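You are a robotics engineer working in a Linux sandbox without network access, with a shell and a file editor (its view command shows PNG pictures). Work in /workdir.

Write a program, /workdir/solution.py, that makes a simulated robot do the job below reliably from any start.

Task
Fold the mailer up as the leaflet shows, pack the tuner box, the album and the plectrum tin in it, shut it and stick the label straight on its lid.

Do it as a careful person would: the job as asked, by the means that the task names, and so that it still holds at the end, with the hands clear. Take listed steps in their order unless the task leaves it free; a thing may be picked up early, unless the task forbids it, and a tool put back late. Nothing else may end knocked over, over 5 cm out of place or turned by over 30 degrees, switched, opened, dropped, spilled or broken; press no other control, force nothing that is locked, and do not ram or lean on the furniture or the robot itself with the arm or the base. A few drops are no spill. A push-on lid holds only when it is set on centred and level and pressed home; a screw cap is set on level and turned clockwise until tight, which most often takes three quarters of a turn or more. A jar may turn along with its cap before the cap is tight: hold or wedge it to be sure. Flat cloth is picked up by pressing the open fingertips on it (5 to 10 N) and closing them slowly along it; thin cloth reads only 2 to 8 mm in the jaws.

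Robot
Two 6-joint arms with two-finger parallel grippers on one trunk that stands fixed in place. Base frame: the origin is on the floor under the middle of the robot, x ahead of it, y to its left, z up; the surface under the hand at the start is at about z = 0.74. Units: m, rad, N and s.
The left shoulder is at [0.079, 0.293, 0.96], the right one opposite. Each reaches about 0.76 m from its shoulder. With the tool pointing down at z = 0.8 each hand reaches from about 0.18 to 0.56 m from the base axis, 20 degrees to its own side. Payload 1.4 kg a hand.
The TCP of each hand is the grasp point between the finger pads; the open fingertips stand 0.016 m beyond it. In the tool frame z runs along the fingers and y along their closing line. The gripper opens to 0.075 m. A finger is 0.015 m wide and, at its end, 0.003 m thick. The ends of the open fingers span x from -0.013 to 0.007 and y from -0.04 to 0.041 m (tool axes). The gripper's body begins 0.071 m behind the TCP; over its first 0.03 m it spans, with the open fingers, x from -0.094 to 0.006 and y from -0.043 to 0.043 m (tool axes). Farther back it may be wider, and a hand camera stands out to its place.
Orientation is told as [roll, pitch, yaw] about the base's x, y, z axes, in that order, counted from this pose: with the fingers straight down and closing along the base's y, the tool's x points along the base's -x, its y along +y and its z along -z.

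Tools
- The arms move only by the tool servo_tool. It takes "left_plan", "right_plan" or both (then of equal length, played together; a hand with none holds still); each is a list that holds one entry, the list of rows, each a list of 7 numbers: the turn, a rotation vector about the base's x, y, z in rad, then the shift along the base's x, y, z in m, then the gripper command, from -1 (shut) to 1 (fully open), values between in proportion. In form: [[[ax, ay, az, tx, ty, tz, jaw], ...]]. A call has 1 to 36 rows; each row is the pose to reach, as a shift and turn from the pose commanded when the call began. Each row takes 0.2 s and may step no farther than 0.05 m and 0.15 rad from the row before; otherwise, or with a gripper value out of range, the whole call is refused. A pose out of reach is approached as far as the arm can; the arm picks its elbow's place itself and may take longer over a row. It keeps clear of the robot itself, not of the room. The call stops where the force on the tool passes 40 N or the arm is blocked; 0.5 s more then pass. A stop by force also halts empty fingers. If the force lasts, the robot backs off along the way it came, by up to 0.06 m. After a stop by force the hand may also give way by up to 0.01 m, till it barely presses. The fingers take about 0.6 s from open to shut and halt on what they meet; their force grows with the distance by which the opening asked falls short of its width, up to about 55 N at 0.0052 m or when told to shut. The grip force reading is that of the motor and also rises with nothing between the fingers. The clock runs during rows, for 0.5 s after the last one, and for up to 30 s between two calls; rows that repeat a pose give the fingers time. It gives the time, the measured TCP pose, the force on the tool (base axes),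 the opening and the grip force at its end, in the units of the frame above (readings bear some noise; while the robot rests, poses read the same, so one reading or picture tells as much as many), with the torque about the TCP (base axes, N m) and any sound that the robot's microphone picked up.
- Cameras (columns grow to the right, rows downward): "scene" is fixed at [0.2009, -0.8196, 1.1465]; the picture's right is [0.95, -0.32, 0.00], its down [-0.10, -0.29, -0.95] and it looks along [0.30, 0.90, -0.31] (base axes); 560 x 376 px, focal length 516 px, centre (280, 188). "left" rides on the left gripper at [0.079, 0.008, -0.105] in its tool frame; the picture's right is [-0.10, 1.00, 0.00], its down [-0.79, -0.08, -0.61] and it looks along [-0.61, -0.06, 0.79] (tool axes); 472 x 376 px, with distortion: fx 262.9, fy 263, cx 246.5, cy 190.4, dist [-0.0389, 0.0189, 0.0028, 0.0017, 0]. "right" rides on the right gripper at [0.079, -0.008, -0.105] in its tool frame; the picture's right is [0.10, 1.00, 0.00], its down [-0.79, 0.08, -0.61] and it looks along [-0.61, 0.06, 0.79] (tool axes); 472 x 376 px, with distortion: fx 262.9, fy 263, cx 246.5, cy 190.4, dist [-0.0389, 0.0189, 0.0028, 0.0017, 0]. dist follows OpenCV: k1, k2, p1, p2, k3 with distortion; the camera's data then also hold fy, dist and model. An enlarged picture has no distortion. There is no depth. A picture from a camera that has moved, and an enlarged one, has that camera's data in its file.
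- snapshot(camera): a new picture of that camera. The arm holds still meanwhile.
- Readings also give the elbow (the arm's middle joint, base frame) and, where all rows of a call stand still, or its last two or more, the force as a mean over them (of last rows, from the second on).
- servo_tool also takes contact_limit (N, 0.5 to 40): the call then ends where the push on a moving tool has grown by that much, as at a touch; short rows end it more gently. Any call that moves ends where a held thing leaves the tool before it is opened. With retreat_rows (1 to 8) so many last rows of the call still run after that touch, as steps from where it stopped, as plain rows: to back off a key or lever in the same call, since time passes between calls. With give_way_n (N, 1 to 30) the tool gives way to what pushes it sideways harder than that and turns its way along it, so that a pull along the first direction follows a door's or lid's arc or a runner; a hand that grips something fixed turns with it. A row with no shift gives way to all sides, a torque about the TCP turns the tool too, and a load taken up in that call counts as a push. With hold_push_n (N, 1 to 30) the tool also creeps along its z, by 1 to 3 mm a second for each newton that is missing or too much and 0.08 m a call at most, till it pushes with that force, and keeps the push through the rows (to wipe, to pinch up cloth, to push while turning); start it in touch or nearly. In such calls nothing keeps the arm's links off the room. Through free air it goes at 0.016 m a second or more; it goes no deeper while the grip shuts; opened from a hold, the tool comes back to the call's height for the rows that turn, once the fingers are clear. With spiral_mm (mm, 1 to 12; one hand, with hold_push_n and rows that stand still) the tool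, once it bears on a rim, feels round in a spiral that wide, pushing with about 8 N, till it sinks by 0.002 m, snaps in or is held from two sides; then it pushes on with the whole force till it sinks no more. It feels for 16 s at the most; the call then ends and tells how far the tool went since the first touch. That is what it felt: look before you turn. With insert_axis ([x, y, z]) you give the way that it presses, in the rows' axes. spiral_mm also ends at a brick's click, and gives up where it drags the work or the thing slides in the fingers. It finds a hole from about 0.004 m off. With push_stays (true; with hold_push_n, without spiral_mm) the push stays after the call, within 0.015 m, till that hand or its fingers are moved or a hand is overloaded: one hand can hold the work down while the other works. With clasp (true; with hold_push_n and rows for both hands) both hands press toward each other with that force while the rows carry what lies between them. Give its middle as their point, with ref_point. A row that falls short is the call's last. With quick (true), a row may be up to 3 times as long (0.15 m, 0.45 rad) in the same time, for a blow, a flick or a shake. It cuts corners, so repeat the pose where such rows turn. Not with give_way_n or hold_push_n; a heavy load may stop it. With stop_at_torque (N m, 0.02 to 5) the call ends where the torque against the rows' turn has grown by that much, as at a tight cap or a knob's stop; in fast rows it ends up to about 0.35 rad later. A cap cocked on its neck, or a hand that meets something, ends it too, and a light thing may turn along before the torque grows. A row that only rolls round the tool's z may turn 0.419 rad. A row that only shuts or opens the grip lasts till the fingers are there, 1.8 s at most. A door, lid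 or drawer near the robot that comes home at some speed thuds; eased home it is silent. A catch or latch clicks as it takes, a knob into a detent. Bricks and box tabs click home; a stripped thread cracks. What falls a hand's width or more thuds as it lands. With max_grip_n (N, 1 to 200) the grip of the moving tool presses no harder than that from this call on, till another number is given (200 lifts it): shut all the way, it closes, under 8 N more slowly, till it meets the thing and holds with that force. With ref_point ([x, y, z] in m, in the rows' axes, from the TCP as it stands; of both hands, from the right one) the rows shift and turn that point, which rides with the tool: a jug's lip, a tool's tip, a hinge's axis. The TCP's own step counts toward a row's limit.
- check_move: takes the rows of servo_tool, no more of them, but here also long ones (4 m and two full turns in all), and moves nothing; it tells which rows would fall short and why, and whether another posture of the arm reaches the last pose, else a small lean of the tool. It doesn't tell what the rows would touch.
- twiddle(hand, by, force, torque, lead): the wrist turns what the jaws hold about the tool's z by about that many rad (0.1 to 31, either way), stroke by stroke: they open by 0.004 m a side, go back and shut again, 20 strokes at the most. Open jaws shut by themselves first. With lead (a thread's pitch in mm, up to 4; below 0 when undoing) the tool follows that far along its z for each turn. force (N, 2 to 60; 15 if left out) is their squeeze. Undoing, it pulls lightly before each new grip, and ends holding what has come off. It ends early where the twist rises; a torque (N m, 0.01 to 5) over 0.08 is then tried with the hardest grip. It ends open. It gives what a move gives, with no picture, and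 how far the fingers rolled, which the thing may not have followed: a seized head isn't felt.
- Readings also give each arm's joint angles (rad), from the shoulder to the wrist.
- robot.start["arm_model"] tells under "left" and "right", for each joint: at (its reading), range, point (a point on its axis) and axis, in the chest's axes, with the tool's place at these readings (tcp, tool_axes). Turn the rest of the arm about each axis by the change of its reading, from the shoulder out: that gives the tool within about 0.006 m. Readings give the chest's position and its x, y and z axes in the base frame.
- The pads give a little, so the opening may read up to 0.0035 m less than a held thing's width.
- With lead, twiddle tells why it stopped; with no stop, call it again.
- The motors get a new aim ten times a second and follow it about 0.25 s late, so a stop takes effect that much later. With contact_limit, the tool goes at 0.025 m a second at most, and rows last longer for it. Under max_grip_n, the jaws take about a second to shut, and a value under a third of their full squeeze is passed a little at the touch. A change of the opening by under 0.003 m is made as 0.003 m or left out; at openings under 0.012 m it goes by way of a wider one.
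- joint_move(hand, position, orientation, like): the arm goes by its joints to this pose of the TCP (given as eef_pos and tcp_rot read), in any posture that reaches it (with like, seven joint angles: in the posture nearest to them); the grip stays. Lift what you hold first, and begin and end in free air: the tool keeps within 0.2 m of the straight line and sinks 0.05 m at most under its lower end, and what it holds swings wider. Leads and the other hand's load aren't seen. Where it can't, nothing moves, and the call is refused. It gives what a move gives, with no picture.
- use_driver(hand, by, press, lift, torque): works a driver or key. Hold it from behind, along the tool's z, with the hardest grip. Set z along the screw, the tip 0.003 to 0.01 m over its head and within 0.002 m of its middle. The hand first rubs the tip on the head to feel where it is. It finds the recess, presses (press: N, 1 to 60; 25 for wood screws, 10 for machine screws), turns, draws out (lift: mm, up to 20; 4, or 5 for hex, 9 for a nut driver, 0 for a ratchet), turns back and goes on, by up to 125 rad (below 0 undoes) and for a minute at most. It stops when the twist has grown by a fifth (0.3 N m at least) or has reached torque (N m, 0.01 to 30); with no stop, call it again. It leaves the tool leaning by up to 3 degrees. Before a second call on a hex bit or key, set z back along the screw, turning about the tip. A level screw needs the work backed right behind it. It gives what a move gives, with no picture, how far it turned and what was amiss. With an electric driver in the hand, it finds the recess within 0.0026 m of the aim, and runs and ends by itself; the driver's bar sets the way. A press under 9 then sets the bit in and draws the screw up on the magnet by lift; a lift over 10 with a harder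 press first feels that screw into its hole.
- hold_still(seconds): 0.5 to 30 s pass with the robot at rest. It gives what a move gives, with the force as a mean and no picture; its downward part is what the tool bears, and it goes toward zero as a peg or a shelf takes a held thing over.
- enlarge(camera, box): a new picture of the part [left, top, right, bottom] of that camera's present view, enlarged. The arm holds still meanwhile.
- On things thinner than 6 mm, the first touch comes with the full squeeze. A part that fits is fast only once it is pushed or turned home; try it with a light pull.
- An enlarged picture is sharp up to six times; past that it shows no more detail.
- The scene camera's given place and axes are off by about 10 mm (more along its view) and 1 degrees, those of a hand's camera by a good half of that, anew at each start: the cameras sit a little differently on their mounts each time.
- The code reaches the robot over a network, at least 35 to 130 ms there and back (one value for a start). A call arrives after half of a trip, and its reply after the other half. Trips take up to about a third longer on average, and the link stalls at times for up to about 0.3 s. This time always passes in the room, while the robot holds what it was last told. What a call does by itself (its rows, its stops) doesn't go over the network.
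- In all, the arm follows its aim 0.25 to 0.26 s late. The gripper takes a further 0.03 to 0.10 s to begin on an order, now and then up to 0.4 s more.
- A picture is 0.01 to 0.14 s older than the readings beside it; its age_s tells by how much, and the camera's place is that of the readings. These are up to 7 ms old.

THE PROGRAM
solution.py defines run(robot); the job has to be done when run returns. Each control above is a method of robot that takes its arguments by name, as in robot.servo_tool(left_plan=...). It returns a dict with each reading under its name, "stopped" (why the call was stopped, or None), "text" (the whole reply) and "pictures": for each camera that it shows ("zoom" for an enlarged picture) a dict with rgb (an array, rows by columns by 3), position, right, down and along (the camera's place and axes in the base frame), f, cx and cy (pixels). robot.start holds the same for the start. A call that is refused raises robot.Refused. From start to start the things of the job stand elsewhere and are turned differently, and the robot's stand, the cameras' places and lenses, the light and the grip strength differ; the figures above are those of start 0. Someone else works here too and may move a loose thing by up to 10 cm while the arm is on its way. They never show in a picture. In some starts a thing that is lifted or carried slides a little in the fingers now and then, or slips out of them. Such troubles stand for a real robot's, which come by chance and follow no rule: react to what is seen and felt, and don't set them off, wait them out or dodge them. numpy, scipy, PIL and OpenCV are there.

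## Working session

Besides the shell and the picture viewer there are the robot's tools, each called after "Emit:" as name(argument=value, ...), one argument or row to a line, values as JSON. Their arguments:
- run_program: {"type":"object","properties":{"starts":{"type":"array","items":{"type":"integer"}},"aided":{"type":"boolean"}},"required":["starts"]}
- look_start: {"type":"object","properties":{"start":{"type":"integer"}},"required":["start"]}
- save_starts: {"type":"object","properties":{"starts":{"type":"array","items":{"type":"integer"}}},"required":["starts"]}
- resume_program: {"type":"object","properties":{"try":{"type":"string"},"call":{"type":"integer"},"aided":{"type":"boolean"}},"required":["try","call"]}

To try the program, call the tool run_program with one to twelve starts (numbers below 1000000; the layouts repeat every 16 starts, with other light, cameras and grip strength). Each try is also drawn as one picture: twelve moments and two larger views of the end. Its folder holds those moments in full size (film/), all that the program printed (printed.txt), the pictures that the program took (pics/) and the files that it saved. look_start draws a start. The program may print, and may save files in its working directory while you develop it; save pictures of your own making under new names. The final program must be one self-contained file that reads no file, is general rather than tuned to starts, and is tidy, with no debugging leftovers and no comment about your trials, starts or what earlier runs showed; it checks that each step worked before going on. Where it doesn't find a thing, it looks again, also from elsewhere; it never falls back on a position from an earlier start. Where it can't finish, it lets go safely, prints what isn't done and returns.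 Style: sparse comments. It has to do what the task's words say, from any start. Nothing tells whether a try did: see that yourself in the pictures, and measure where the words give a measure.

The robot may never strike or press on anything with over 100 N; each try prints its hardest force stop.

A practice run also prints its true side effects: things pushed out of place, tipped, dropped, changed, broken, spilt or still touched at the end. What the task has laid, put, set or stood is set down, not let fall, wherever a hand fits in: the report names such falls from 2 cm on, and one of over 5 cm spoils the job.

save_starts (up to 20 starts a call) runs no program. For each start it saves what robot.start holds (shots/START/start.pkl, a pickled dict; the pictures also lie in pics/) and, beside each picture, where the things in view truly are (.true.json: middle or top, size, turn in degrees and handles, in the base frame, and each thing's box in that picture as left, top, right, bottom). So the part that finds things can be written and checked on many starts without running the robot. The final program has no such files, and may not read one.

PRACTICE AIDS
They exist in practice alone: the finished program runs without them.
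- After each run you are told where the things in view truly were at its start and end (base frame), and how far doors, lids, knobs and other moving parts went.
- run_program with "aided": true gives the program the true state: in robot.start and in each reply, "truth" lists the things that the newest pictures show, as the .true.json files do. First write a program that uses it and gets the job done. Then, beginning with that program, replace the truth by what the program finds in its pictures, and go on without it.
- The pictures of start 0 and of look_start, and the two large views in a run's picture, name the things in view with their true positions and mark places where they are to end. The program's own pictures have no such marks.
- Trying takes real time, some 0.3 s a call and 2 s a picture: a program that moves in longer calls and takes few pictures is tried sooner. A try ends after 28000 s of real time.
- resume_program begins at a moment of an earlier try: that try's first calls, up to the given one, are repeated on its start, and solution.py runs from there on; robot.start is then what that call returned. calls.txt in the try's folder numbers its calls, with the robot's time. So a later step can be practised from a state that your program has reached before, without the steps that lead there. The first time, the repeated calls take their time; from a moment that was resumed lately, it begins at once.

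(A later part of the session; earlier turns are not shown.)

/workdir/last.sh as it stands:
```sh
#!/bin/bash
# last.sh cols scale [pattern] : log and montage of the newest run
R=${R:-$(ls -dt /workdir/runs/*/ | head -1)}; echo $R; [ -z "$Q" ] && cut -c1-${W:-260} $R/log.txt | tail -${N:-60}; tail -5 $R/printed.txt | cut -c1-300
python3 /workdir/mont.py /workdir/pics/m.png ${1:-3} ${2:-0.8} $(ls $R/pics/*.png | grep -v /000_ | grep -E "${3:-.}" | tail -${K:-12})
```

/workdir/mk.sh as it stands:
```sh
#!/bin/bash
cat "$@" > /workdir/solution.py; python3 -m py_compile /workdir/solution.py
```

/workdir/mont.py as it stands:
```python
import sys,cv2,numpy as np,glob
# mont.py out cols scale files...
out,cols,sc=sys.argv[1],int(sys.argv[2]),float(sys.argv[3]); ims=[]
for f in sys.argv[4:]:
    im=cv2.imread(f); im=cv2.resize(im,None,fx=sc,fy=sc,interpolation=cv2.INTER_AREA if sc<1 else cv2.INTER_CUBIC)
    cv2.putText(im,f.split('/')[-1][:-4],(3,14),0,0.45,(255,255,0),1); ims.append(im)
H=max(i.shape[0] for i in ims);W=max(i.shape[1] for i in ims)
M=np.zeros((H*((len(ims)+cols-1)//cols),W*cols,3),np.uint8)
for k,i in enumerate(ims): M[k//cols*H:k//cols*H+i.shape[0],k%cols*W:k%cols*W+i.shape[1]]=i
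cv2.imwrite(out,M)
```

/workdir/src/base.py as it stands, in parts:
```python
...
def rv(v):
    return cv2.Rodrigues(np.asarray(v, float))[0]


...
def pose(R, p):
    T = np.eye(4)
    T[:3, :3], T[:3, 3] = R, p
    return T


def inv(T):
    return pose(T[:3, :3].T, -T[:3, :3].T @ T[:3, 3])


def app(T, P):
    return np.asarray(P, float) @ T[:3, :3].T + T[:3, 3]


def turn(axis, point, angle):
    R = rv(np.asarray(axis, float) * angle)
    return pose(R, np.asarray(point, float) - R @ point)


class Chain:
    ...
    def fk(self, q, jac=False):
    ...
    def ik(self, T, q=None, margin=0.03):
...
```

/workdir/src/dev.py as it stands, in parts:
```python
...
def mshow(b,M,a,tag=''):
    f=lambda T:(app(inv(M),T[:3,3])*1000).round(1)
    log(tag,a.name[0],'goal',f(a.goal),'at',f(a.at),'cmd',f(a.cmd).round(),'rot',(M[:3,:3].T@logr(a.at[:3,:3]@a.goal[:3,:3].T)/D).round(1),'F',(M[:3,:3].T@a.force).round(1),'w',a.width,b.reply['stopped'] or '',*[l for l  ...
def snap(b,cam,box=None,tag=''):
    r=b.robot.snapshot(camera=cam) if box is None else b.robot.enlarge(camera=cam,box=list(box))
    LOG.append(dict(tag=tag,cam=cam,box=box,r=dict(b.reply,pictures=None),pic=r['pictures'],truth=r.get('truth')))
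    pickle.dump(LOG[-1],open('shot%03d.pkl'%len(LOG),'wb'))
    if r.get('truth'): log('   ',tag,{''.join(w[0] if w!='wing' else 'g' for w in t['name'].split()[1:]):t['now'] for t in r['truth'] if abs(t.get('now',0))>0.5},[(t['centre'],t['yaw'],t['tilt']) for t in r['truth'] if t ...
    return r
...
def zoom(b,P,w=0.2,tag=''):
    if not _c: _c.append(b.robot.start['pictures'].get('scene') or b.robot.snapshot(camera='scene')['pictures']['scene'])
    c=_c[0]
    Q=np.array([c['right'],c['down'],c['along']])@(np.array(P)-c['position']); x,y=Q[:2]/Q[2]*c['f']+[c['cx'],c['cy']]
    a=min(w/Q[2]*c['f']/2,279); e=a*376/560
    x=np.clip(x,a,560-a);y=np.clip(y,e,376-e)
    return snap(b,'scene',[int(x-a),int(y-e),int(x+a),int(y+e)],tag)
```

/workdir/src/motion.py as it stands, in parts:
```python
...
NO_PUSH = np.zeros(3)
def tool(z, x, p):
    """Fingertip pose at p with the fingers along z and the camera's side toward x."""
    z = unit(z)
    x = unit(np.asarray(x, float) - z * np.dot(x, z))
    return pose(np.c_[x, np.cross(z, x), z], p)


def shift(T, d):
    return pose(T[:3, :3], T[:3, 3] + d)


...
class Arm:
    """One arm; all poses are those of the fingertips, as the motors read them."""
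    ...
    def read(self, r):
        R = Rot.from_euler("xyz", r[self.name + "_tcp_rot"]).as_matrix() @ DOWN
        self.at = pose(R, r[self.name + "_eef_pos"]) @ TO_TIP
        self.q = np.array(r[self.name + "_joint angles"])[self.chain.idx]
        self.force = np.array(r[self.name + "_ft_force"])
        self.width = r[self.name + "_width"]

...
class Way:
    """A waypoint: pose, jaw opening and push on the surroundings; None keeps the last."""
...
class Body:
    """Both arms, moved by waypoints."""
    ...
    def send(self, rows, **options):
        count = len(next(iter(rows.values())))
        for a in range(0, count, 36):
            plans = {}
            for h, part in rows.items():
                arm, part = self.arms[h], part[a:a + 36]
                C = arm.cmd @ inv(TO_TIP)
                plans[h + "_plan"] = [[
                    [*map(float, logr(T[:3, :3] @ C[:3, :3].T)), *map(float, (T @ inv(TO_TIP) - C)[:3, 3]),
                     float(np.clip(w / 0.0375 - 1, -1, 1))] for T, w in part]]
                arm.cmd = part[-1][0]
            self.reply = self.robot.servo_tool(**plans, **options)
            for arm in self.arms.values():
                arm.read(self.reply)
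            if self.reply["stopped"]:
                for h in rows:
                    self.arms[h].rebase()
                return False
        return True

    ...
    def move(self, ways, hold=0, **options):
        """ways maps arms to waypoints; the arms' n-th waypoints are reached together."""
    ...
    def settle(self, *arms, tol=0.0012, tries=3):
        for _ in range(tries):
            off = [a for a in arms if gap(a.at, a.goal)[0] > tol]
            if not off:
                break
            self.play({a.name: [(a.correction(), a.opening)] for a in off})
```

```bash
cd /workdir; python3 - <<'E'
s=open('src/motion.py').read()
s=s.replace('''            if self.reply["stopped"]:
''','''            if self.reply["stopped"] or "out of reach" in self.reply["text"]:
''')
open('src/motion.py','w').write(s)
s=open('src/dev.py').read()
s=s.replace("('sound','heard','click','thud')","('sound','heard','click','thud','reach')")
open('src/dev.py','w').write(s)
E
cat > exp/e5.py <<'E'
def run(robot):
    b=Body(robot); L,Rr=b.left,b.right
    M=pose(rv(Z*-9.1*D),[0.388,-0.068,0.74]); R=M[:3,:3]
    fl=lambda p:M@tool([0,-0.6,-1],[-0.3,1,0],p); fr=lambda p:M@tool([0.05,0.05,-1],-Y,p)
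    b.move({L:[Way(fl([0.04,0.09,0.12]),0),Way(fl([0.04,0.07,0.02]))],Rr:[Way(fr([-0.12,-0.08,0.12]),0),Way(fr([-0.138,-0.05,0.015]))]}); mshow(b,M,L); mshow(b,M,Rr)
    for i in range(2): b.settle(L,Rr,tries=1); mshow(b,M,L); mshow(b,M,Rr)
    b.move({L:[Way(fl([0.04,0.07,0.0]),speed=0.005),Way(push=-10*Z)],Rr:[Way(fr([-0.138,-0.05,0.001]),speed=0.004),Way(push=-1*Z)]}); mshow(b,M,L); mshow(b,M,Rr)
    b.move({Rr:[Way(fr([-0.128,-0.05,0.001]),speed=0.003)]}); mshow(b,M,Rr)
    b.move({Rr:[Way(push=R@[5,0,-0.5])]}); mshow(b,M,Rr)
    P=app(M,[-0.08,-0.05,0.03])
    zoom(b,P,0.18)
    for a in (3,6,10,20,35,60,90):
        r=0.063 if a<30 else 0.05
        b.move({Rr:[Way(fr([-0.0665-r*np.cos(a*D),-0.05,0.001+r*np.sin(a*D)]),push=R@[5,0,0] if a<30 else NO_PUSH,speed=0.005)]}); mshow(b,M,Rr,a)
        if a in(6,20,90): zoom(b,P,0.18)
    b.move({Rr:[Way(fr([-0.135,-0.05,0.05]),speed=0.01)]},hold=5); zoom(b,P,0.18)
    fr=lambda p:M@tool([0,0.8,-1],[-1,0,0],p)
    b.move({Rr:[Way(shift(Rr.goal,Z*0.08)),Way(fr([-0.03,-0.255,0.1]),0.012),Way(fr([-0.03,-0.25,0.02]))]}); b.settle(Rr); mshow(b,M,Rr)
    b.move({Rr:[Way(fr([-0.03,-0.25,0.005]),speed=0.004),Way(push=-1*Z)]}); mshow(b,M,Rr)
    b.move({Rr:[Way(fr([-0.03,-0.234,0.005]),speed=0.004),Way(push=R@[0,5,-0.5])]}); mshow(b,M,Rr)
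    P=app(M,[-0.03,-0.2,0.03])
    zoom(b,P,0.18)
    for a in (2,4,8,15,30,60,90):
        r=0.126 if a<20 else 0.11
        b.move({Rr:[Way(fr([-0.03,-0.108-r*np.cos(a*D),0.005+r*np.sin(a*D)]),push=R@[0,5,0] if a<20 else NO_PUSH,speed=0.005)]}); mshow(b,M,Rr,a)
        if a in(4,15,60,90): zoom(b,P,0.25)
    b.move({Rr:[Way(fr([-0.03,-0.25,0.11]),speed=0.01)]},hold=5); zoom(b,P,0.25)
    robot.hold_still(seconds=20); snap(b,'scene')
E
./mk.sh src/base.py src/motion.py src/dev.py exp/e5.py
```

```text
(no output)
```

Emit:
run_program(
  starts=[0],
  aided=true,
)

```text
start 0: the program ran to its end; ended at 71 s after 41 calls; force stops 0; side effects: ml box is still touched; picture: runs/010_start0/film.png
truly, at the start (base frame, m): mailer middle [0.388, -0.068, 0.741], turned -99.0 degrees; tuner box middle [0.375, 0.299, 0.749], turned -35.0 degrees; mailer inside top [0.392, -0.069, 0.743], turned -99.0 degrees; album middle [0.529, 0.209, 0.748], turned -82.0 degrees; plectrum tin middle [0.264, 0.238, 0.748], turned -91.0 degrees; label middle [0.512, -0.298, 0.815], turned -105.0 degrees; mailer front wall middle [0.292, -0.053, 0.741], turned to 0.0 degrees (shut 90.0, open 0.0); mailer left inner wall middle [0.421, 0.139, 0.742], turned to 0.0 degrees (shut 90.0, open 0.0); mailer left wall top middle [0.416, 0.105, 0.742], turned to 0.0 degrees (shut 90.0, open 0.0); mailer right front ear middle [0.272, -0.186, 0.741], turned to 0.0 degrees (shut 90.0, open 0.0); mailer left front ear middle [0.314, 0.08, 0.742], turned to 0.0 degrees (shut 90.0, open 0.0); mailer left outer wall middle [0.41, 0.07, 0.741], turned to 0.0 degrees (shut 90.0, open 0.0); mailer right outer wall middle [0.366, -0.206, 0.742], turned to 0.0 degrees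 (shut 90.0, open 0.0); mailer right wall top middle [0.361, -0.241, 0.742], turned to 0.0 degrees (shut 90.0, open 0.0); mailer right inner wall middle [0.356, -0.275, 0.742], turned to 0.0 degrees (shut 90.0, open 0.0); mailer back wall middle [0.485, -0.083, 0.741], turned to 0.0 degrees (shut 90.0, open 0.0)
truly, at the end (base frame, m): mailer middle [0.39, -0.068, 0.741], turned -99.0 degrees; tuner box middle [0.375, 0.299, 0.749], turned -35.0 degrees; mailer inside top [0.394, -0.069, 0.743], turned -99.0 degrees; album middle [0.529, 0.209, 0.748], turned -82.0 degrees; plectrum tin middle [0.264, 0.238, 0.748], turned -91.0 degrees; label middle [0.512, -0.298, 0.815], turned -105.0 degrees; mailer left outer wall middle [0.411, 0.07, 0.741], turned to 0.0 degrees (shut 90.0, open 0.0); mailer left back ear middle [0.506, 0.05, 0.742], turned to 0.0 degrees (shut 90.0, open 0.0); mailer left wall top middle [0.416, 0.104, 0.742], turned to -0.0 degrees (shut 90.0, open 0.0); mailer back wall middle [0.487, -0.083, 0.741], turned to 0.0 degrees (shut 90.0, open 0.0); mailer left inner wall middle [0.421, 0.138, 0.742], turned to -0.0 degrees (shut 90.0, open 0.0); mailer right inner wall middle [0.358, -0.275, 0.742], turned to -0.0 degrees (shut 90.0, open 0.0); mailer left front ear middle [0.314, 0.079, 0.742], turned to 0.0 degrees (shut 90.0, open 0.0); mailer right wall top middle [0.363, -0.241, 0.742], turned to -0.0 degrees (shut 90.0, open 0.0); mailer front wall middle [0.293, -0.054, 0.742], turned to 0.7 degrees (shut 90.0, open 0.0); mailer left lid wing middle [0.602, 0.021, 0.741], turned to 0.0 degrees (shut 90.0, open 0.0)
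truly, parts that move: mailer front wall turns from 90 (shut) to 0 (open) degrees: 0 at the start, 0 to 4.1 on the way, 0.7 at the end; mailer left inner wall turns from 90 (shut) to 0 (open) degrees: 0 at the start, 0 to 0 on the way, -0 at the end; mailer left wall top turns from 90 (shut) to 0 (open) degrees: 0 at the start, 0 to 0 on the way, -0 at the end; mailer right front ear turns from 90 (shut) to 0 (open) degrees: 0 at the start, 0 to 0 on the way, 0 at the end; mailer left front ear turns from 90 (shut) to 0 (open) degrees: 0 at the start, 0 to 0 on the way, 0 at the end; mailer left outer wall turns from 90 (shut) to 0 (open) degrees: 0 at the start, 0 to 0 on the way, 0 at the end; mailer right outer wall turns from 90 (shut) to 0 (open) degrees: 0 at the start, 0 to 0 on the way, 0 at the end; mailer right wall top turns from 90 (shut) to 0 (open) degrees: 0 at the start, 0 to 0 on the way, -0 at the end
```

```bash
cd /workdir; ./last.sh 4 0.7
```

```text
/workdir/runs/010_start0/
 l goal [40. 70. 20.] at [38.5 74.2 15. ] cmd [33. 73.  2.] rot [0.9 1.2 0.7] F [-0.   0.3  0.7] w 0.0 
 r goal [-138.  -50.   15.] at [-143.9  -59.1   10. ] cmd [-141.  -58.    5.] rot [-1.9  0.9  0. ] F [0.1 0.6 1.3] w 0.0 
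 l goal [40. 70. 20.] at [41.1 69.  14.3] cmd [40. 61. 26.] rot [-0.1 -0.1 -0.5] F [ 3.2 -1.2 -0.3] w 0.0 
 r goal [-138.  -50.   15.] at [-134.3  -44.7   14.2] cmd [-124.  -34.   24.] rot [ 0.6 -0.5 -0.7] F [-0.   0.2 -1.5] w 0.0 
 l goal [40. 70. 20.] at [30.4 72.  14. ] cmd [24. 67. 30.] rot [ 0.4  1.6 -0.1] F [ 2.  -0.5 -0.6] w 0.0 
 r goal [-138.  -50.   15.] at [-137.7  -50.3   16.3] cmd [-138.  -56.   22.] rot [ 0.  -0.3  0.4] F [ 1.4  2.5 -1.4] w 0.0 
 l goal [40. 70.  0.] at [33.5 70.6  3.2] cmd [  4.  90. -51.] rot [0.4 1.1 0.2] F [-0.2  2.9 15.3] w 0.0 
 r goal [-138.  -50.    1.] at [-140.7  -54.6    0.5] cmd [-140.  -59.  -10.] rot [-1.   0.2  0.8] F [-0.   0.2  6.4] w 0.0 
 r goal [-128.  -50.    1.] at [-136.7  -55.6    0.8] cmd [-127.  -56.   -4.] rot [-1.5  1.6  0. ] F [-3.5 -2.2  3.1] w 0.0 
 r goal [-128.  -50.    1.] at [-128.4  -60.4    1.6] cmd [-98. -44.   2.] rot [-2.3  0.2  0. ] F [-5.8 -3.   1.3] w 0.0 
     {'fw': 0.6} [([0.391, -0.07, 0.741], -98.0, 0)]
3 r goal [-129.4  -50.     4.3] at [-126.8  -60.9    4.9] cmd [-98. -35.  21.] rot [-2.5 -0.3 -0. ] F [-2.1 -1.5 -3.1] w 0.0 
6 r goal [-129.2  -50.     7.6] at [-126.3  -61.3    6.2] cmd [-96. -33.  25.] rot [-2.5 -0.5 -0. ] F [-3.5 -1.8 -2.9] w 0.0 
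     {'fw': 4.1} [([0.392, -0.07, 0.741], -97.0, 0)]
10 r goal [-128.5  -50.    11.9] at [-108.   -43.3   20.1] cmd [-94. -34.  30.] rot [ 0.4 -4.4  0. ] F [-0.8  0.6 -0.2] w 0.0 
20 r goal [-125.7  -50.    22.5] at [-99.6 -40.1  27.5] cmd [-91. -35.  40.] rot [ 1.4 -5.6  0.2] F [-0.   0.9 -0.6] w 0.0 
     {'fw': 0.7} [([0.392, -0.07, 0.741], -97.0, 0)]
35 r goal [-107.5  -50.    29.7] at [-107.1  -50.6   27.9] cmd [-110.  -52.   25.] rot [-0.3 -0.1  0.2] F [-1.9 -2.4  0.2] w 0.0 
60 r goal [-91.5 -50.   44.3] at [-92.7 -49.2  43.6] cmd [-89. -44.  56.] rot [0.  0.2 0.2] F [-0.1  0.3 -1.4] w 0.0 
90 r goal [-66.5 -50.   51. ] at [-67.7 -50.7  49.4] cmd [-69. -52.  46.] rot [-0.3  0.4 -0. ] F [-1.2 -1.3  0.1] w 0.0 
     {'fw': 0.7} [([0.392, -0.07, 0.741], -97.0, 0)]
     {'fw': 0.7} [([0.392, -0.07, 0.741], -97.0, 0)]
 r goal [ -30. -250.   20.] at [ -31.7 -249.    20.9] cmd [ -37. -252.   28.] rot [ 0.2  0.6 -0.2] F [ 1.5 -0.2 -0.8] w 0.012 
 r goal [ -30. -250.    5.] at [ -36.8 -249.3    5. ] cmd [ -39. -253.   -8.] rot [ 0.3  1.6 -0.6] F [ 0.6 -0.6  3.9] w 0.012 
 r goal [ -30. -234.    5.] at [ -33.5 -238.2    6.9] cmd [ -31. -214.   19.] rot [-0.3  0.7 -0.6] F [ 1.  -9.5  2.4] w 0.0125 
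     {} [([0.392, -0.07, 0.741], -97.0, 0)]
2 r goal [ -30.  -233.9    9.4] at [ -37.6 -220.    15.7] cmd [ -41. -211.   28.] rot [ 2.7  1.5 -0.4] F [ 1.1 -0.3 -1.7] w 0.012 
4 r goal [ -30.  -233.7   13.8] at [ -42.  -213.4   21.9] cmd [ -41. -211.   33.] rot [ 4.8  2.9 -0.8] F [ 0.3 -0.8 -1. ] w 0.012 
     {} [([0.39, -0.068, 0.741], -99.0, 0)]
8 r goal [ -30.  -232.8   22.5] at [ -41.6 -213.1   30.8] cmd [ -41. -210.   42.] rot [ 4.7  2.8 -0.8] F [ 0.6 -0.7 -0.6] w 0.012 
15 r goal [ -30.  -229.7   37.6] at [ -41.9 -212.4   44.6] cmd [ -40. -207.   57.] rot [ 4.7  2.8 -1.1] F [-0.5 -1.8 -1.6] w 0.012 
     {} [([0.39, -0.068, 0.741], -99.0, 0)]
30 r goal [ -30.  -203.3   60. ] at [ -39.  -195.6   63.8] cmd [ -38. -197.   69.] rot [ 2.8  2.1 -0.3] F [ 0.3 -0.7 -1.9] w 0.012 
60 r goal [ -30.  -163.   100.3] at [ -30.3 -157.6  103.3] cmd [ -26. -158.  114.] rot [ 2.1  0.2 -0.2] F [ 0.4  0.2 -1.8] w 0.012 
     {} [([0.39, -0.068, 0.741], -99.0, 0)]
90 r goal [ -30. -108.  115.] at [ -29.4 -108.1  115.7] cmd [ -15. -106.  125.] rot [-0.   0.  -0.2] F [ 0.4 -0.5 -1. ] w 0.012 
     {} [([0.39, -0.068, 0.741], -99.0, 0)]
     {'fw': 0.7} [([0.39, -0.068, 0.741], -99.0, 0)]
     {'fw': 0.7} [([0.39, -0.068, 0.741], -99.0, 0)]
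```

View /workdir/pics/m.png

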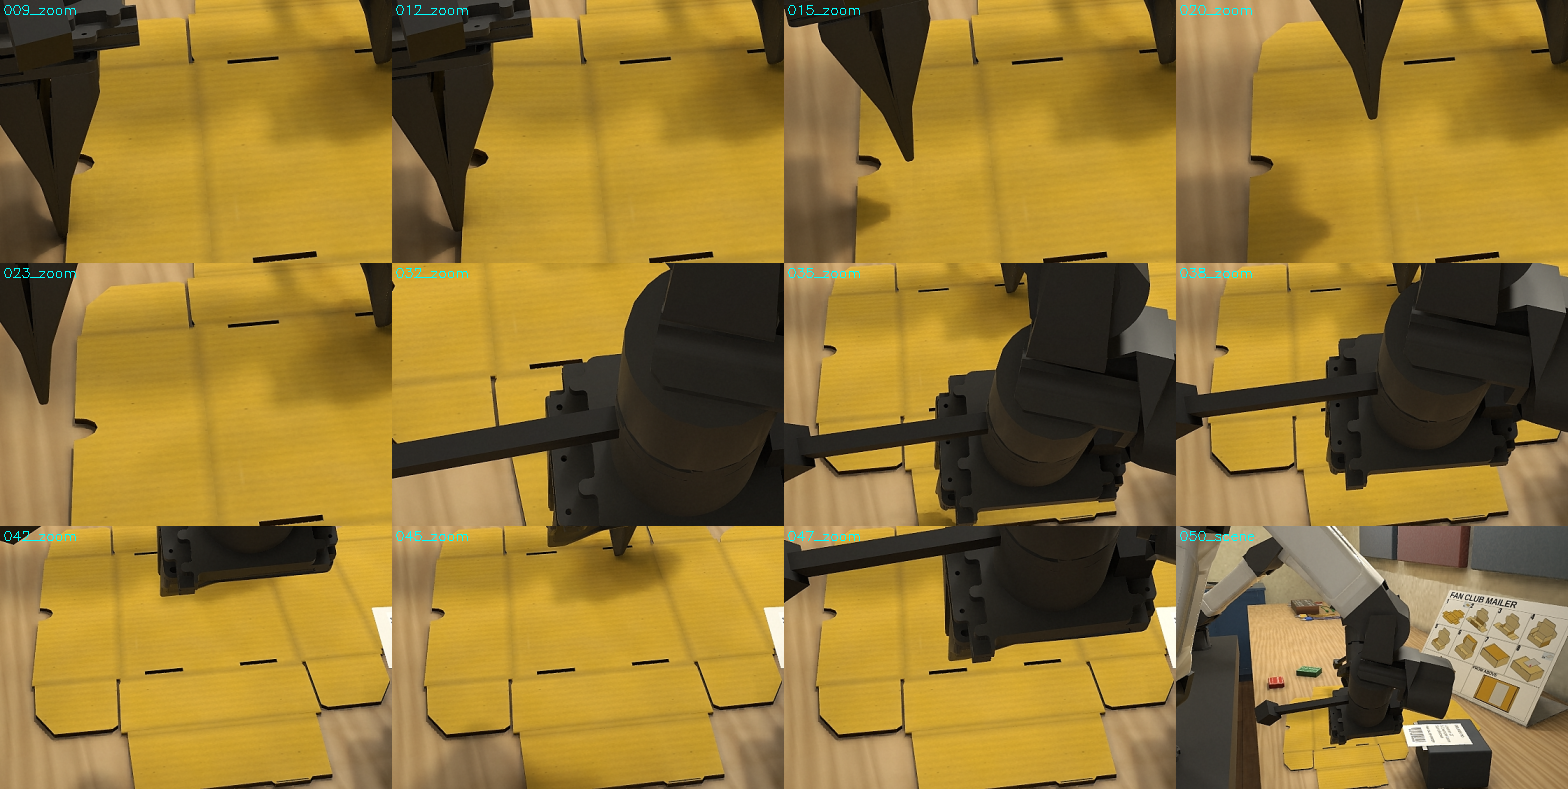

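```bash
cd /workdir; cat > exp/e7.py <<'E'
def run(robot):
    b=Body(robot); L,Rr=b.left,b.right; out=[]; rng=np.random.default_rng(0)
    b.move({L:Way(tool(-Z,Y,[0.3,0.4,0.95]))})
    for z,x,p in (([0.1,0.05,-1],-Y,[0.36,-0.1,0.743]),([0,0.6,-1],-X,[0.40,-0.03,0.743])):
        b.move({Rr:[Way(tool(z,x,np.add(p,[0,0,0.1])),0),Way(tool(z,x,np.add(p,[0,0,0.02]))),Way(tool(z,x,p),speed=0.005),Way(push=[0,0,-10])]})
        for i in range(26):
            f=rng.uniform(8,18); a=rng.uniform(0,6.3); s=rng.uniform(0,0.3)*f
            b.move({Rr:Way(push=[s*np.cos(a),s*np.sin(a),-f])},hold=3)
            out.append((Rr.cmd,Rr.at,Rr.q,Rr.force,b.reply['right_wrist_torque'],Rr.push))
        b.move({Rr:[Way(push=NO_PUSH),Way(shift(Rr.goal,0.1*Z))]})
    pickle.dump((robot.start,out),open('id.pkl','wb'))
E
./mk.sh src/base.py src/motion.py src/dev.py exp/e7.py
cat > /tmp/j3.py <<'E'
import sys,pickle,glob,os
exec(open('src/base.py').read()+open('src/motion.py').read())
np.set_printoptions(suppress=True,linewidth=200,precision=2)
st,out=pickle.load(open(max(glob.glob('runs/*/id.pkl'),key=os.path.getmtime),'rb'))
a=Arm('right',st); ch=a.chain; E=[];T=[];P=[];FF=[]
for C,M,q,F,tq,push in out:
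    K,J,_=ch.fk(q,True); qc,e=ch.ik(C@inv(M)@K,q,0); E.append(qc-q); T.append(-J[:3].T@F); P.append(M[:3,3]); FF.append(np.r_[F,push])
E,T,P,FF=map(np.array,(E,T,P,FF))
for j in range(6):
    k=np.polyfit(T[:,j],E[:,j],1); print(j,'kp',1/k[0],'off',k[1],'res',np.std(E[:,j]-np.polyval(k,T[:,j])),'corr',np.corrcoef(T[:,j],E[:,j])[0,1],'T',T[:,j].min(),T[:,j].max())
print(np.c_[FF,(P-P[0])*1000,E*100,T][::4])
E
```

```text
(no output)
```

Emit:
run_program(
  starts=[0],
  aided=true,
)

```text
start 0: the program ran to its end; ended at 105 s after 57 calls; force stops 0; side effects: none; picture: runs/011_start0/film.png
truly, at the start (base frame, m): mailer middle [0.388, -0.068, 0.741], turned -99.0 degrees; tuner box middle [0.375, 0.299, 0.749], turned -35.0 degrees; mailer inside top [0.392, -0.069, 0.743], turned -99.0 degrees; album middle [0.529, 0.209, 0.748], turned -82.0 degrees; plectrum tin middle [0.264, 0.238, 0.748], turned -91.0 degrees; label middle [0.512, -0.298, 0.815], turned -105.0 degrees; mailer front wall middle [0.292, -0.053, 0.741], turned to 0.0 degrees (shut 90.0, open 0.0); mailer left inner wall middle [0.421, 0.139, 0.742], turned to 0.0 degrees (shut 90.0, open 0.0); mailer left wall top middle [0.416, 0.105, 0.742], turned to 0.0 degrees (shut 90.0, open 0.0); mailer right front ear middle [0.272, -0.186, 0.741], turned to 0.0 degrees (shut 90.0, open 0.0); mailer left front ear middle [0.314, 0.08, 0.742], turned to 0.0 degrees (shut 90.0, open 0.0); mailer left outer wall middle [0.41, 0.07, 0.741], turned to 0.0 degrees (shut 90.0, open 0.0); mailer right outer wall middle [0.366, -0.206, 0.742], turned to 0.0 degrees (shut 90.0, open 0.0); mailer right wall top middle [0.361, -0.241, 0.742], turned to 0.0 degrees (shut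 90.0, open 0.0); mailer right inner wall middle [0.356, -0.275, 0.742], turned to 0.0 degrees (shut 90.0, open 0.0); mailer back wall middle [0.485, -0.083, 0.741], turned to 0.0 degrees (shut 90.0, open 0.0)
truly, at the end (base frame, m): mailer middle [0.388, -0.068, 0.741], turned -99.0 degrees; tuner box middle [0.375, 0.299, 0.749], turned -35.0 degrees; mailer inside top [0.392, -0.068, 0.743], turned -99.0 degrees; album middle [0.529, 0.209, 0.748], turned -82.0 degrees; plectrum tin middle [0.264, 0.238, 0.748], turned -91.0 degrees; label middle [0.512, -0.298, 0.815], turned -105.0 degrees; mailer back wall middle [0.485, -0.083, 0.742], turned to 0.0 degrees (shut 90.0, open 0.0); mailer left outer wall middle [0.41, 0.071, 0.742], turned to 0.0 degrees (shut 90.0, open 0.0); mailer front wall middle [0.292, -0.053, 0.742], turned to 0.0 degrees (shut 90.0, open 0.0); mailer left back ear middle [0.505, 0.05, 0.742], turned to 0.0 degrees (shut 90.0, open 0.0); mailer left wall top middle [0.416, 0.105, 0.742], turned to -0.0 degrees (shut 90.0, open 0.0); mailer left front ear middle [0.314, 0.081, 0.742], turned to 0.0 degrees (shut 90.0, open 0.0); mailer right outer wall middle [0.366, -0.206, 0.742], turned to 0.0 degrees (shut 90.0, open 0.0); mailer left inner wall middle [0.421, 0.139, 0.742], turned to -0.0 degrees (shut 90.0, open 0.0); mailer lid middle [0.58, -0.098, 0.742], turned to -0.0 degrees (shut 90.0, open 0.0); mailer right back ear middle [0.463, -0.216, 0.742], turned to 0.0 degrees (shut 90.0, open 0.0)
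truly, parts that move: mailer front wall turns from 90 (shut) to 0 (open) degrees: 0 at the start, 0 to 0 on the way, 0 at the end; mailer left inner wall turns from 90 (shut) to 0 (open) degrees: 0 at the start, 0 to 0 on the way, -0 at the end; mailer left wall top turns from 90 (shut) to 0 (open) degrees: 0 at the start, 0 to 0 on the way, -0 at the end; mailer right front ear turns from 90 (shut) to 0 (open) degrees: 0 at the start, 0 to 0 on the way, 0 at the end; mailer left front ear turns from 90 (shut) to 0 (open) degrees: 0 at the start, 0 to 0 on the way, 0 at the end; mailer left outer wall turns from 90 (shut) to 0 (open) degrees: 0 at the start, 0 to 0 on the way, 0 at the end; mailer right outer wall turns from 90 (shut) to 0 (open) degrees: 0 at the start, 0 to 0 on the way, 0 at the end; mailer right wall top turns from 90 (shut) to 0 (open) degrees: 0 at the start, 0 to 0 on the way, -0 at the end
```

```bash
cd /workdir; python3 /tmp/j3.py
```

```text
0 kp 103.88427167253937 off 0.0004591057351755792 res 0.0029291296754494693 corr 0.9254853271375699 T -1.2911017006023413 1.8531245136351033
1 kp 76.19381230925592 off -0.0001967185292626839 res 0.006146456108394944 corr 0.9142814884328655 T 4.554967678618778 9.068619868866634
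2 kp 100.05809295250818 off 0.008244213424045266 res 0.004615239294584886 corr 0.8839045273504715 T 1.06270691685344 5.293412870011565
3 kp 11.504857513828753 off -0.010574366260038734 res 0.020813162903099314 corr 0.8731734089889983 T -0.9146793071049957 0.9494888291719441
4 kp 11.49453261703749 off -0.005491323779728893 res 0.01172562181446951 corr 0.9935809316096076 T -1.4684533847772068 2.328119424183087
5 kp 30.087547699484073 off -0.007403253711732702 res 0.004590494346661866 corr 0.8400531590718371 T -0.49473474209839874 0.1723610334362544
[[  0.7   -0.7   21.4   -0.02   0.18 -14.37   0.     0.     0.     0.     8.6    4.63  -3.73  -6.7   -0.94   0.35   7.15   3.82  -0.08  -1.     0.11]
 [ -2.7   -0.1   22.7    3.55   0.76 -16.57   2.1   -1.42  -0.09  -0.24   8.69   3.28 -11.17  -4.77  -2.05  -0.5    7.12   3.12  -0.63  -0.6   -0.03]
 [  2.1   -2.9   21.    -3.17   2.81 -14.15  -1.07   0.89  -0.2    1.27   8.82   4.61  -1.5  -14.1    0.55   1.27   6.94   3.6   -0.16  -1.47   0.17]
 [ -2.8    2.5   19.5    2.8   -2.26 -12.86   2.35  -2.66   0.21  -1.34   7.74   3.89  -5.08  -0.77  -1.87  -1.29   6.39   3.23  -0.22  -0.13  -0.04]
 [ -2.3    1.5   17.1    1.06  -1.8   -8.84   1.95  -2.44   0.61  -0.8    6.53   3.36  -2.39  -1.79  -1.26  -0.9    5.53   2.69  -0.27  -0.23  -0.03]
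 [ -2.1   -0.8   19.6    0.1    0.31 -12.05   1.31  -1.26  -0.19   0.12   7.62   3.61  -3.56  -6.57  -0.55  -0.18   6.08   2.58  -0.61  -0.66  -0.01]
 [ -1.5   -0.8   16.7    1.79  -0.49 -12.4    1.54  -1.8    0.31  -0.63   7.7    3.24  -5.69  -4.    -1.28  -0.06   5.22   2.26  -0.48  -0.62   0.  ]
 [  1.3    2.5   17.3   -0.22  -2.58 -12.15  41.46  67.78   0.52  -0.39   8.96   4.49   2.36  15.41  -2.14  -0.49   7.32   4.33   0.73   2.01  -0.49]
 [ -4.    -3.3   15.1    2.5   -0.39  -9.49  42.31  68.83   1.45  -0.42   6.84   2.15  -5.47  12.51  -1.05   0.05   4.9    1.06  -0.91   1.49  -0.22]
 [ -0.4   -1.2   12.9   -0.16  -1.54  -8.41  41.06  69.26   1.27  -0.11   7.1    3.03   1.07  10.9   -1.31   0.3    4.92   2.25  -0.02   1.24  -0.26]
 [  3.3   -1.7   13.9   -3.01   1.38 -11.44  39.06  70.48   1.18   1.74   8.89   4.52   4.42   8.08  -0.94   1.46   5.99   3.69   0.7    0.98  -0.27]
 [  2.     0.    19.4   -1.29  -0.53 -16.1   39.57  69.55  -0.04   0.54  10.72   5.4    3.55  16.5   -2.58   0.54   8.06   4.58   0.66   1.88  -0.45]
 [ -0.1   -1.2   16.2    0.13  -0.08 -12.07  40.01  69.8    1.1    0.36   8.64   3.37  -0.18  13.36  -1.79   0.37   6.28   3.01   0.09   1.57  -0.33]]
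```

```bash
cd /workdir; cat >> src/dev.py <<'E'
def truthM(t):
    t={x['name']:x for x in t}; m=t['mailer']
    return pose(rv(Z*(m['yaw']+90)*D),[*m['centre'][:2],0.74])
def ang(r,n):
    return next((t['now'] for t in r['truth'] if t['name']=='mailer '+n),None)
E
cat > exp/e8.py <<'E'
def press(b,a,T,f):
    b.move({a:[Way(shift(T,0.015*Z)),Way(shift(T,-0.003*Z),speed=0.005)]})
    a.rebase0(); b.move({a:Way(push=-f*Z)})
def rebase0(a):
    a.goal=pose(a.goal[:3,:3],a.at[:3,3]); a.q_goal=a.chain.ik(a.goal,a.q)[0]; a.lead=np.zeros(6)
Arm.rebase0=rebase0
def trial(b,M,a,tilt,op,N,angs,out,edge,hinge,along,x,name,follow=0):
    R=M[:3,:3]; out=R@out; ax=np.cross(out,Z)
    T=tool(-Z*np.cos(tilt*D)-out*np.sin(tilt*D),R@x,[0,0,0]); y=T[:3,1]*np.sign(T[:3,1]@out)
    lead=-y*0.003 if op==0 else y*op/2
    E=M[:3,3]+out*edge+R@along
    T[:3,3]=E+out*0.008-lead+Z*0.001
    b.move({a:[Way(shift(a.goal,0.04*Z),push=NO_PUSH),Way(shift(T,0.08*Z),op),Way(shift(T,0.012*Z))]}); b.settle(a,tries=2,tol=0.002)
    b.move({a:Way(shift(T,-0.002*Z),speed=0.004)}); a.rebase0(); mshow(b,M,a,name)
    b.move({a:Way(shift(a.goal,-0.008*out),push=-2*Z-3*out,speed=0.003)}); a.rebase0()
    b.move({a:Way(push=-2*Z-N*out)}); mshow(b,M,a); a.rebase0()
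    T=a.goal; H=M[:3,3]+out*hinge
    P=E+0.02*Z-0.03*out
    for grp in angs:
        ws=[]
        for t in grp:
            G=turn(ax,H,t*D); c=T[:3,3]+lead; Rr=rv(ax*t*D*follow)
            ws.append(Way(pose(Rr@T[:3,:3],app(G,c)-Rr@lead),push=G[:3,:3]@(-N*out),speed=0.005))
        b.move({a:ws}); mshow(b,M,a,grp[-1])
        r=zoom(b,P,0.2)
    b.move({a:[Way(push=NO_PUSH),Way(shift(a.goal,0.02*out+0.02*Z))]},hold=3)
    return zoom(b,P,0.2,'released')
def run(robot):
    b=Body(robot); L,Rr=b.left,b.right
    M=truthM(robot.start['truth'])
    T=M@tool([0,-0.6,-1],[-0.1,1,0],[0.02,0.04,0.003])
    b.move({L:Way(shift(T,0.1*Z),0),Rr:Way(tool(-Z,-Y,[0.3,-0.15,0.9]))}); press(b,L,T,18); mshow(b,M,L)
    r=trial(b,M,Rr,25,0.03,8,[[1,2,3,5],[8,12,16,20]],-Y,0.240,0.108,[0,0,0],-X,'side'); M=truthM(r['truth'])
    r=trial(b,M,Rr,15,0,8,[[2,4,6,8],[12,16,20,25,30]],-X,0.129,0.0665,[0,-0.035,0],-Y,'front closed'); M=truthM(r['truth'])
    r=trial(b,M,Rr,14,0.04,8,[[2,4,6,8],[12,16,20,25,30]],-X,0.129,0.0665,[0,-0.035,0],-Y,'front open',0.3); M=truthM(r['truth'])
E
./mk.sh src/base.py src/motion.py src/dev.py exp/e8.py
```

```text
(no output)
```

Emit:
run_program(
  starts=[4],
  aided=true,
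)

```text
start 4: the program ran to its end; ended at 48 s after 39 calls; force stops 0; side effects: ml box is still touched; picture: runs/012_start4/film.png
truly, at the start (base frame, m): mailer middle [0.417, 0.002, 0.741], turned -85.0 degrees; tuner box middle [0.536, 0.285, 0.749], turned -3.0 degrees; mailer inside top [0.421, 0.002, 0.743], turned -85.0 degrees; album middle [0.648, 0.322, 0.748], turned 68.0 degrees; plectrum tin middle [0.404, 0.314, 0.748], turned 26.0 degrees; label middle [0.591, -0.22, 0.815], turned -90.0 degrees; mailer right front ear middle [0.332, -0.141, 0.741], turned to -0.0 degrees (shut 90.0, open 0.0); mailer front wall middle [0.32, -0.007, 0.741], turned to 0.0 degrees (shut 90.0, open 0.0); mailer right outer wall middle [0.429, -0.138, 0.741], turned to 0.0 degrees (shut 90.0, open 0.0); mailer right wall top middle [0.432, -0.173, 0.741], turned to 0.0 degrees (shut 90.0, open 0.0); mailer right inner wall middle [0.434, -0.207, 0.741], turned to 0.0 degrees (shut 90.0, open 0.0); mailer left front ear middle [0.309, 0.128, 0.741], turned to -0.0 degrees (shut 90.0, open 0.0); mailer right back ear middle [0.525, -0.125, 0.741], turned to 0.0 degrees (shut 90.0, open 0.0); mailer back wall middle [0.515, 0.01, 0.741], turned to -0.0 degrees (shut 90.0, open 0.0); mailer left outer wall middle [0.405, 0.141, 0.741], turned to 0.0 degrees (shut 90.0, open 0.0); mailer left wall top middle [0.403, 0.176, 0.741], turned to 0.0 degrees (shut 90.0, open 0.0)
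truly, at the end (base frame, m): mailer middle [0.417, 0.001, 0.741], turned -85.0 degrees; mailer inside top [0.421, 0.002, 0.743], turned -85.0 degrees; album middle [0.648, 0.322, 0.748], turned 68.0 degrees; plectrum tin middle [0.404, 0.314, 0.748], turned 26.0 degrees; label middle [0.591, -0.22, 0.815], turned -91.0 degrees; mailer front wall middle [0.32, -0.007, 0.741], turned to 0.0 degrees (shut 90.0, open 0.0); mailer left outer wall middle [0.406, 0.141, 0.742], turned to 0.0 degrees (shut 90.0, open 0.0); mailer back wall middle [0.515, 0.01, 0.741], turned to 0.0 degrees (shut 90.0, open 0.0); mailer right front ear middle [0.332, -0.141, 0.742], turned to 0.1 degrees (shut 90.0, open 0.0); mailer left back ear middle [0.502, 0.144, 0.742], turned to 0.0 degrees (shut 90.0, open 0.0); mailer left wall top middle [0.403, 0.176, 0.742], turned to -0.0 degrees (shut 90.0, open 0.0); mailer right outer wall middle [0.429, -0.138, 0.741], turned to 0.0 degrees (shut 90.0, open 0.0); mailer left front ear middle [0.31, 0.128, 0.742], turned to 0.0 degrees (shut 90.0, open 0.0); mailer right wall top middle [0.432, -0.173, 0.742], turned to -0.0 degrees (shut 90.0, open 0.0); mailer left inner wall middle [0.4, 0.21, 0.742], turned to -0.0 degrees (shut 90.0, open 0.0); mailer right inner wall middle [0.435, -0.207, 0.742], turned to -0.0 degrees (shut 90.0, open 0.0)
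truly, parts that move: mailer right front ear turns from 90 (shut) to 0 (open) degrees: -0 at the start, -0 to 0.1 on the way, 0.1 at the end; mailer front wall turns from 90 (shut) to 0 (open) degrees: 0 at the start, 0 to 0 on the way, 0 at the end; mailer right outer wall turns from 90 (shut) to 0 (open) degrees: 0 at the start, 0 to 0 on the way, 0 at the end; mailer right wall top turns from 90 (shut) to 0 (open) degrees: 0 at the start, 0 to 0 on the way, -0 at the end; mailer right inner wall turns from 90 (shut) to 0 (open) degrees: 0 at the start, 0 to 0 on the way, -0 at the end; mailer left front ear turns from 90 (shut) to 0 (open) degrees: -0 at the start, -0 to -0 on the way, 0 at the end; mailer right back ear turns from 90 (shut) to 0 (open) degrees: 0 at the start, 0 to 0 on the way, 0 at the end; mailer back wall turns from 90 (shut) to 0 (open) degrees: -0 at the start, -0 to -0 on the way, 0 at the end
```

```bash
cd /workdir; ./last.sh 3 0.7
```

```text
/workdir/runs/012_start4/
 l goal [12.4 42.   9.5] at [ 9.1 45.   6.8] cmd [-36.  93. -44.] rot [ 0.7  0.9 -0.5] F [ 2.4 -0.5 18.1] w 0.0 
side r goal [   2.2 -236.6   10.3] at [   2.2 -236.6   10.3] cmd [  -8. -240.  -10.] rot [-0.3 -0.8  0.5] F [-1.6  0.5  6.7] w 0.0304 
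 r goal [   3.  -227.2   14.8] at [   1.9 -217.1   19.4] cmd [  -4. -192.   21.] rot [ 3.1  0.6 -1.9] F [-2.6 -3.9 -0.3] w 0.0298 
5 r goal [   1.9 -215.5   30. ] at [  -3.4 -183.5   36. ] cmd [   2. -176.   55.] rot [6.3 1.8 0.1] F [ 0.8  0.6 -1.2] w 0.0301 
     {} [([0.417, 0.001, 0.741], -85.0, 0)]
20 r goal [   1.9 -205.2   60.6] at [  -4.7 -173.3   60.7] cmd [   1. -170.   79.] rot [6.3 2.2 0.1] F [-0.7  0.3 -0.6] w 0.0301 
     {} [([0.417, 0.001, 0.741], -85.0, 0)]
    released {} [([0.417, 0.001, 0.741], -85.0, 0)]
front closed r goal [-141.1  -32.9    6.6] at [-141.1  -32.9    6.6] cmd [-150.  -39.  -15.] rot [ 0.4 -0.1 -0.4] F [-1.6  0.9 11. ] w 0.0 
 r goal [-134.2  -35.9    8.1] at [-103.9  -24.7   15.9] cmd [-92. -22.  23.] rot [ 2.  -6.6 -0.8] F [ 0.7  0.5 -0.2] w 0.0 
8 r goal [-101.3  -24.7   20.6] at [-54.3  -3.4  51.7] cmd [-51.  -8.  53.] rot [  4.8 -10.6  -0.4] F [-1.9 -1.2  1.8] w 0.0 
     {} [([0.417, 0.001, 0.741], -85.0, 0)]
30 r goal [-90.9 -24.7  31. ] at [-52.8  -8.3  55.1] cmd [-54. -11.  51.] rot [ 4.2 -8.4 -0.2] F [-0.9 -0.7  0.7] w 0.0 
     {} [([0.417, 0.001, 0.741], -85.0, 0)]
    released {} [([0.417, 0.001, 0.741], -85.0, 0)]
front open r goal [-120.5  -37.8   10.1] at [-120.5  -37.8   10.1] cmd [-120.  -45.   -7.] rot [-0.5  0.1 -0.7] F [-2.3  0.2  8.3] w 0.04 
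 r goal [-113.9  -38.5   11.4] at [-84.2 -29.   19.1] cmd [-70. -24.  27.] rot [ 1.6 -6.4 -0.7] F [ 0.1 -0.2  0. ] w 0.04 
8 r goal [-45.  -11.6  42. ] at [-45.  -11.6  42. ] cmd [-45. -12.  42.] rot [0. 0. 0.] F [-1.5 -1.2  1.5] w 0.04  right hand out of reach, approached as far as the arm can: row 1 (row 1: the arm would meet the other arm; short by 0.014 m and 0.017 rad)
     {} [([0.417, 0.001, 0.741], -85.0, 0)]
30 r goal [-48.7 -16.3  36.6] at [-48.7 -16.3  36.6] cmd [-49. -16.  37.] rot [0. 0. 0.] F [-1.1 -1.8 -0.5] w 0.04  right hand out of reach, approached as far as the arm can: row 1 (row 1: the arm would meet the other arm; short by 0.005 m and 0.035 rad)
     {} [([0.417, 0.001, 0.741], -85.0, 0)]
    released {} [([0.417, 0.001, 0.741], -85.0, 0)]
```

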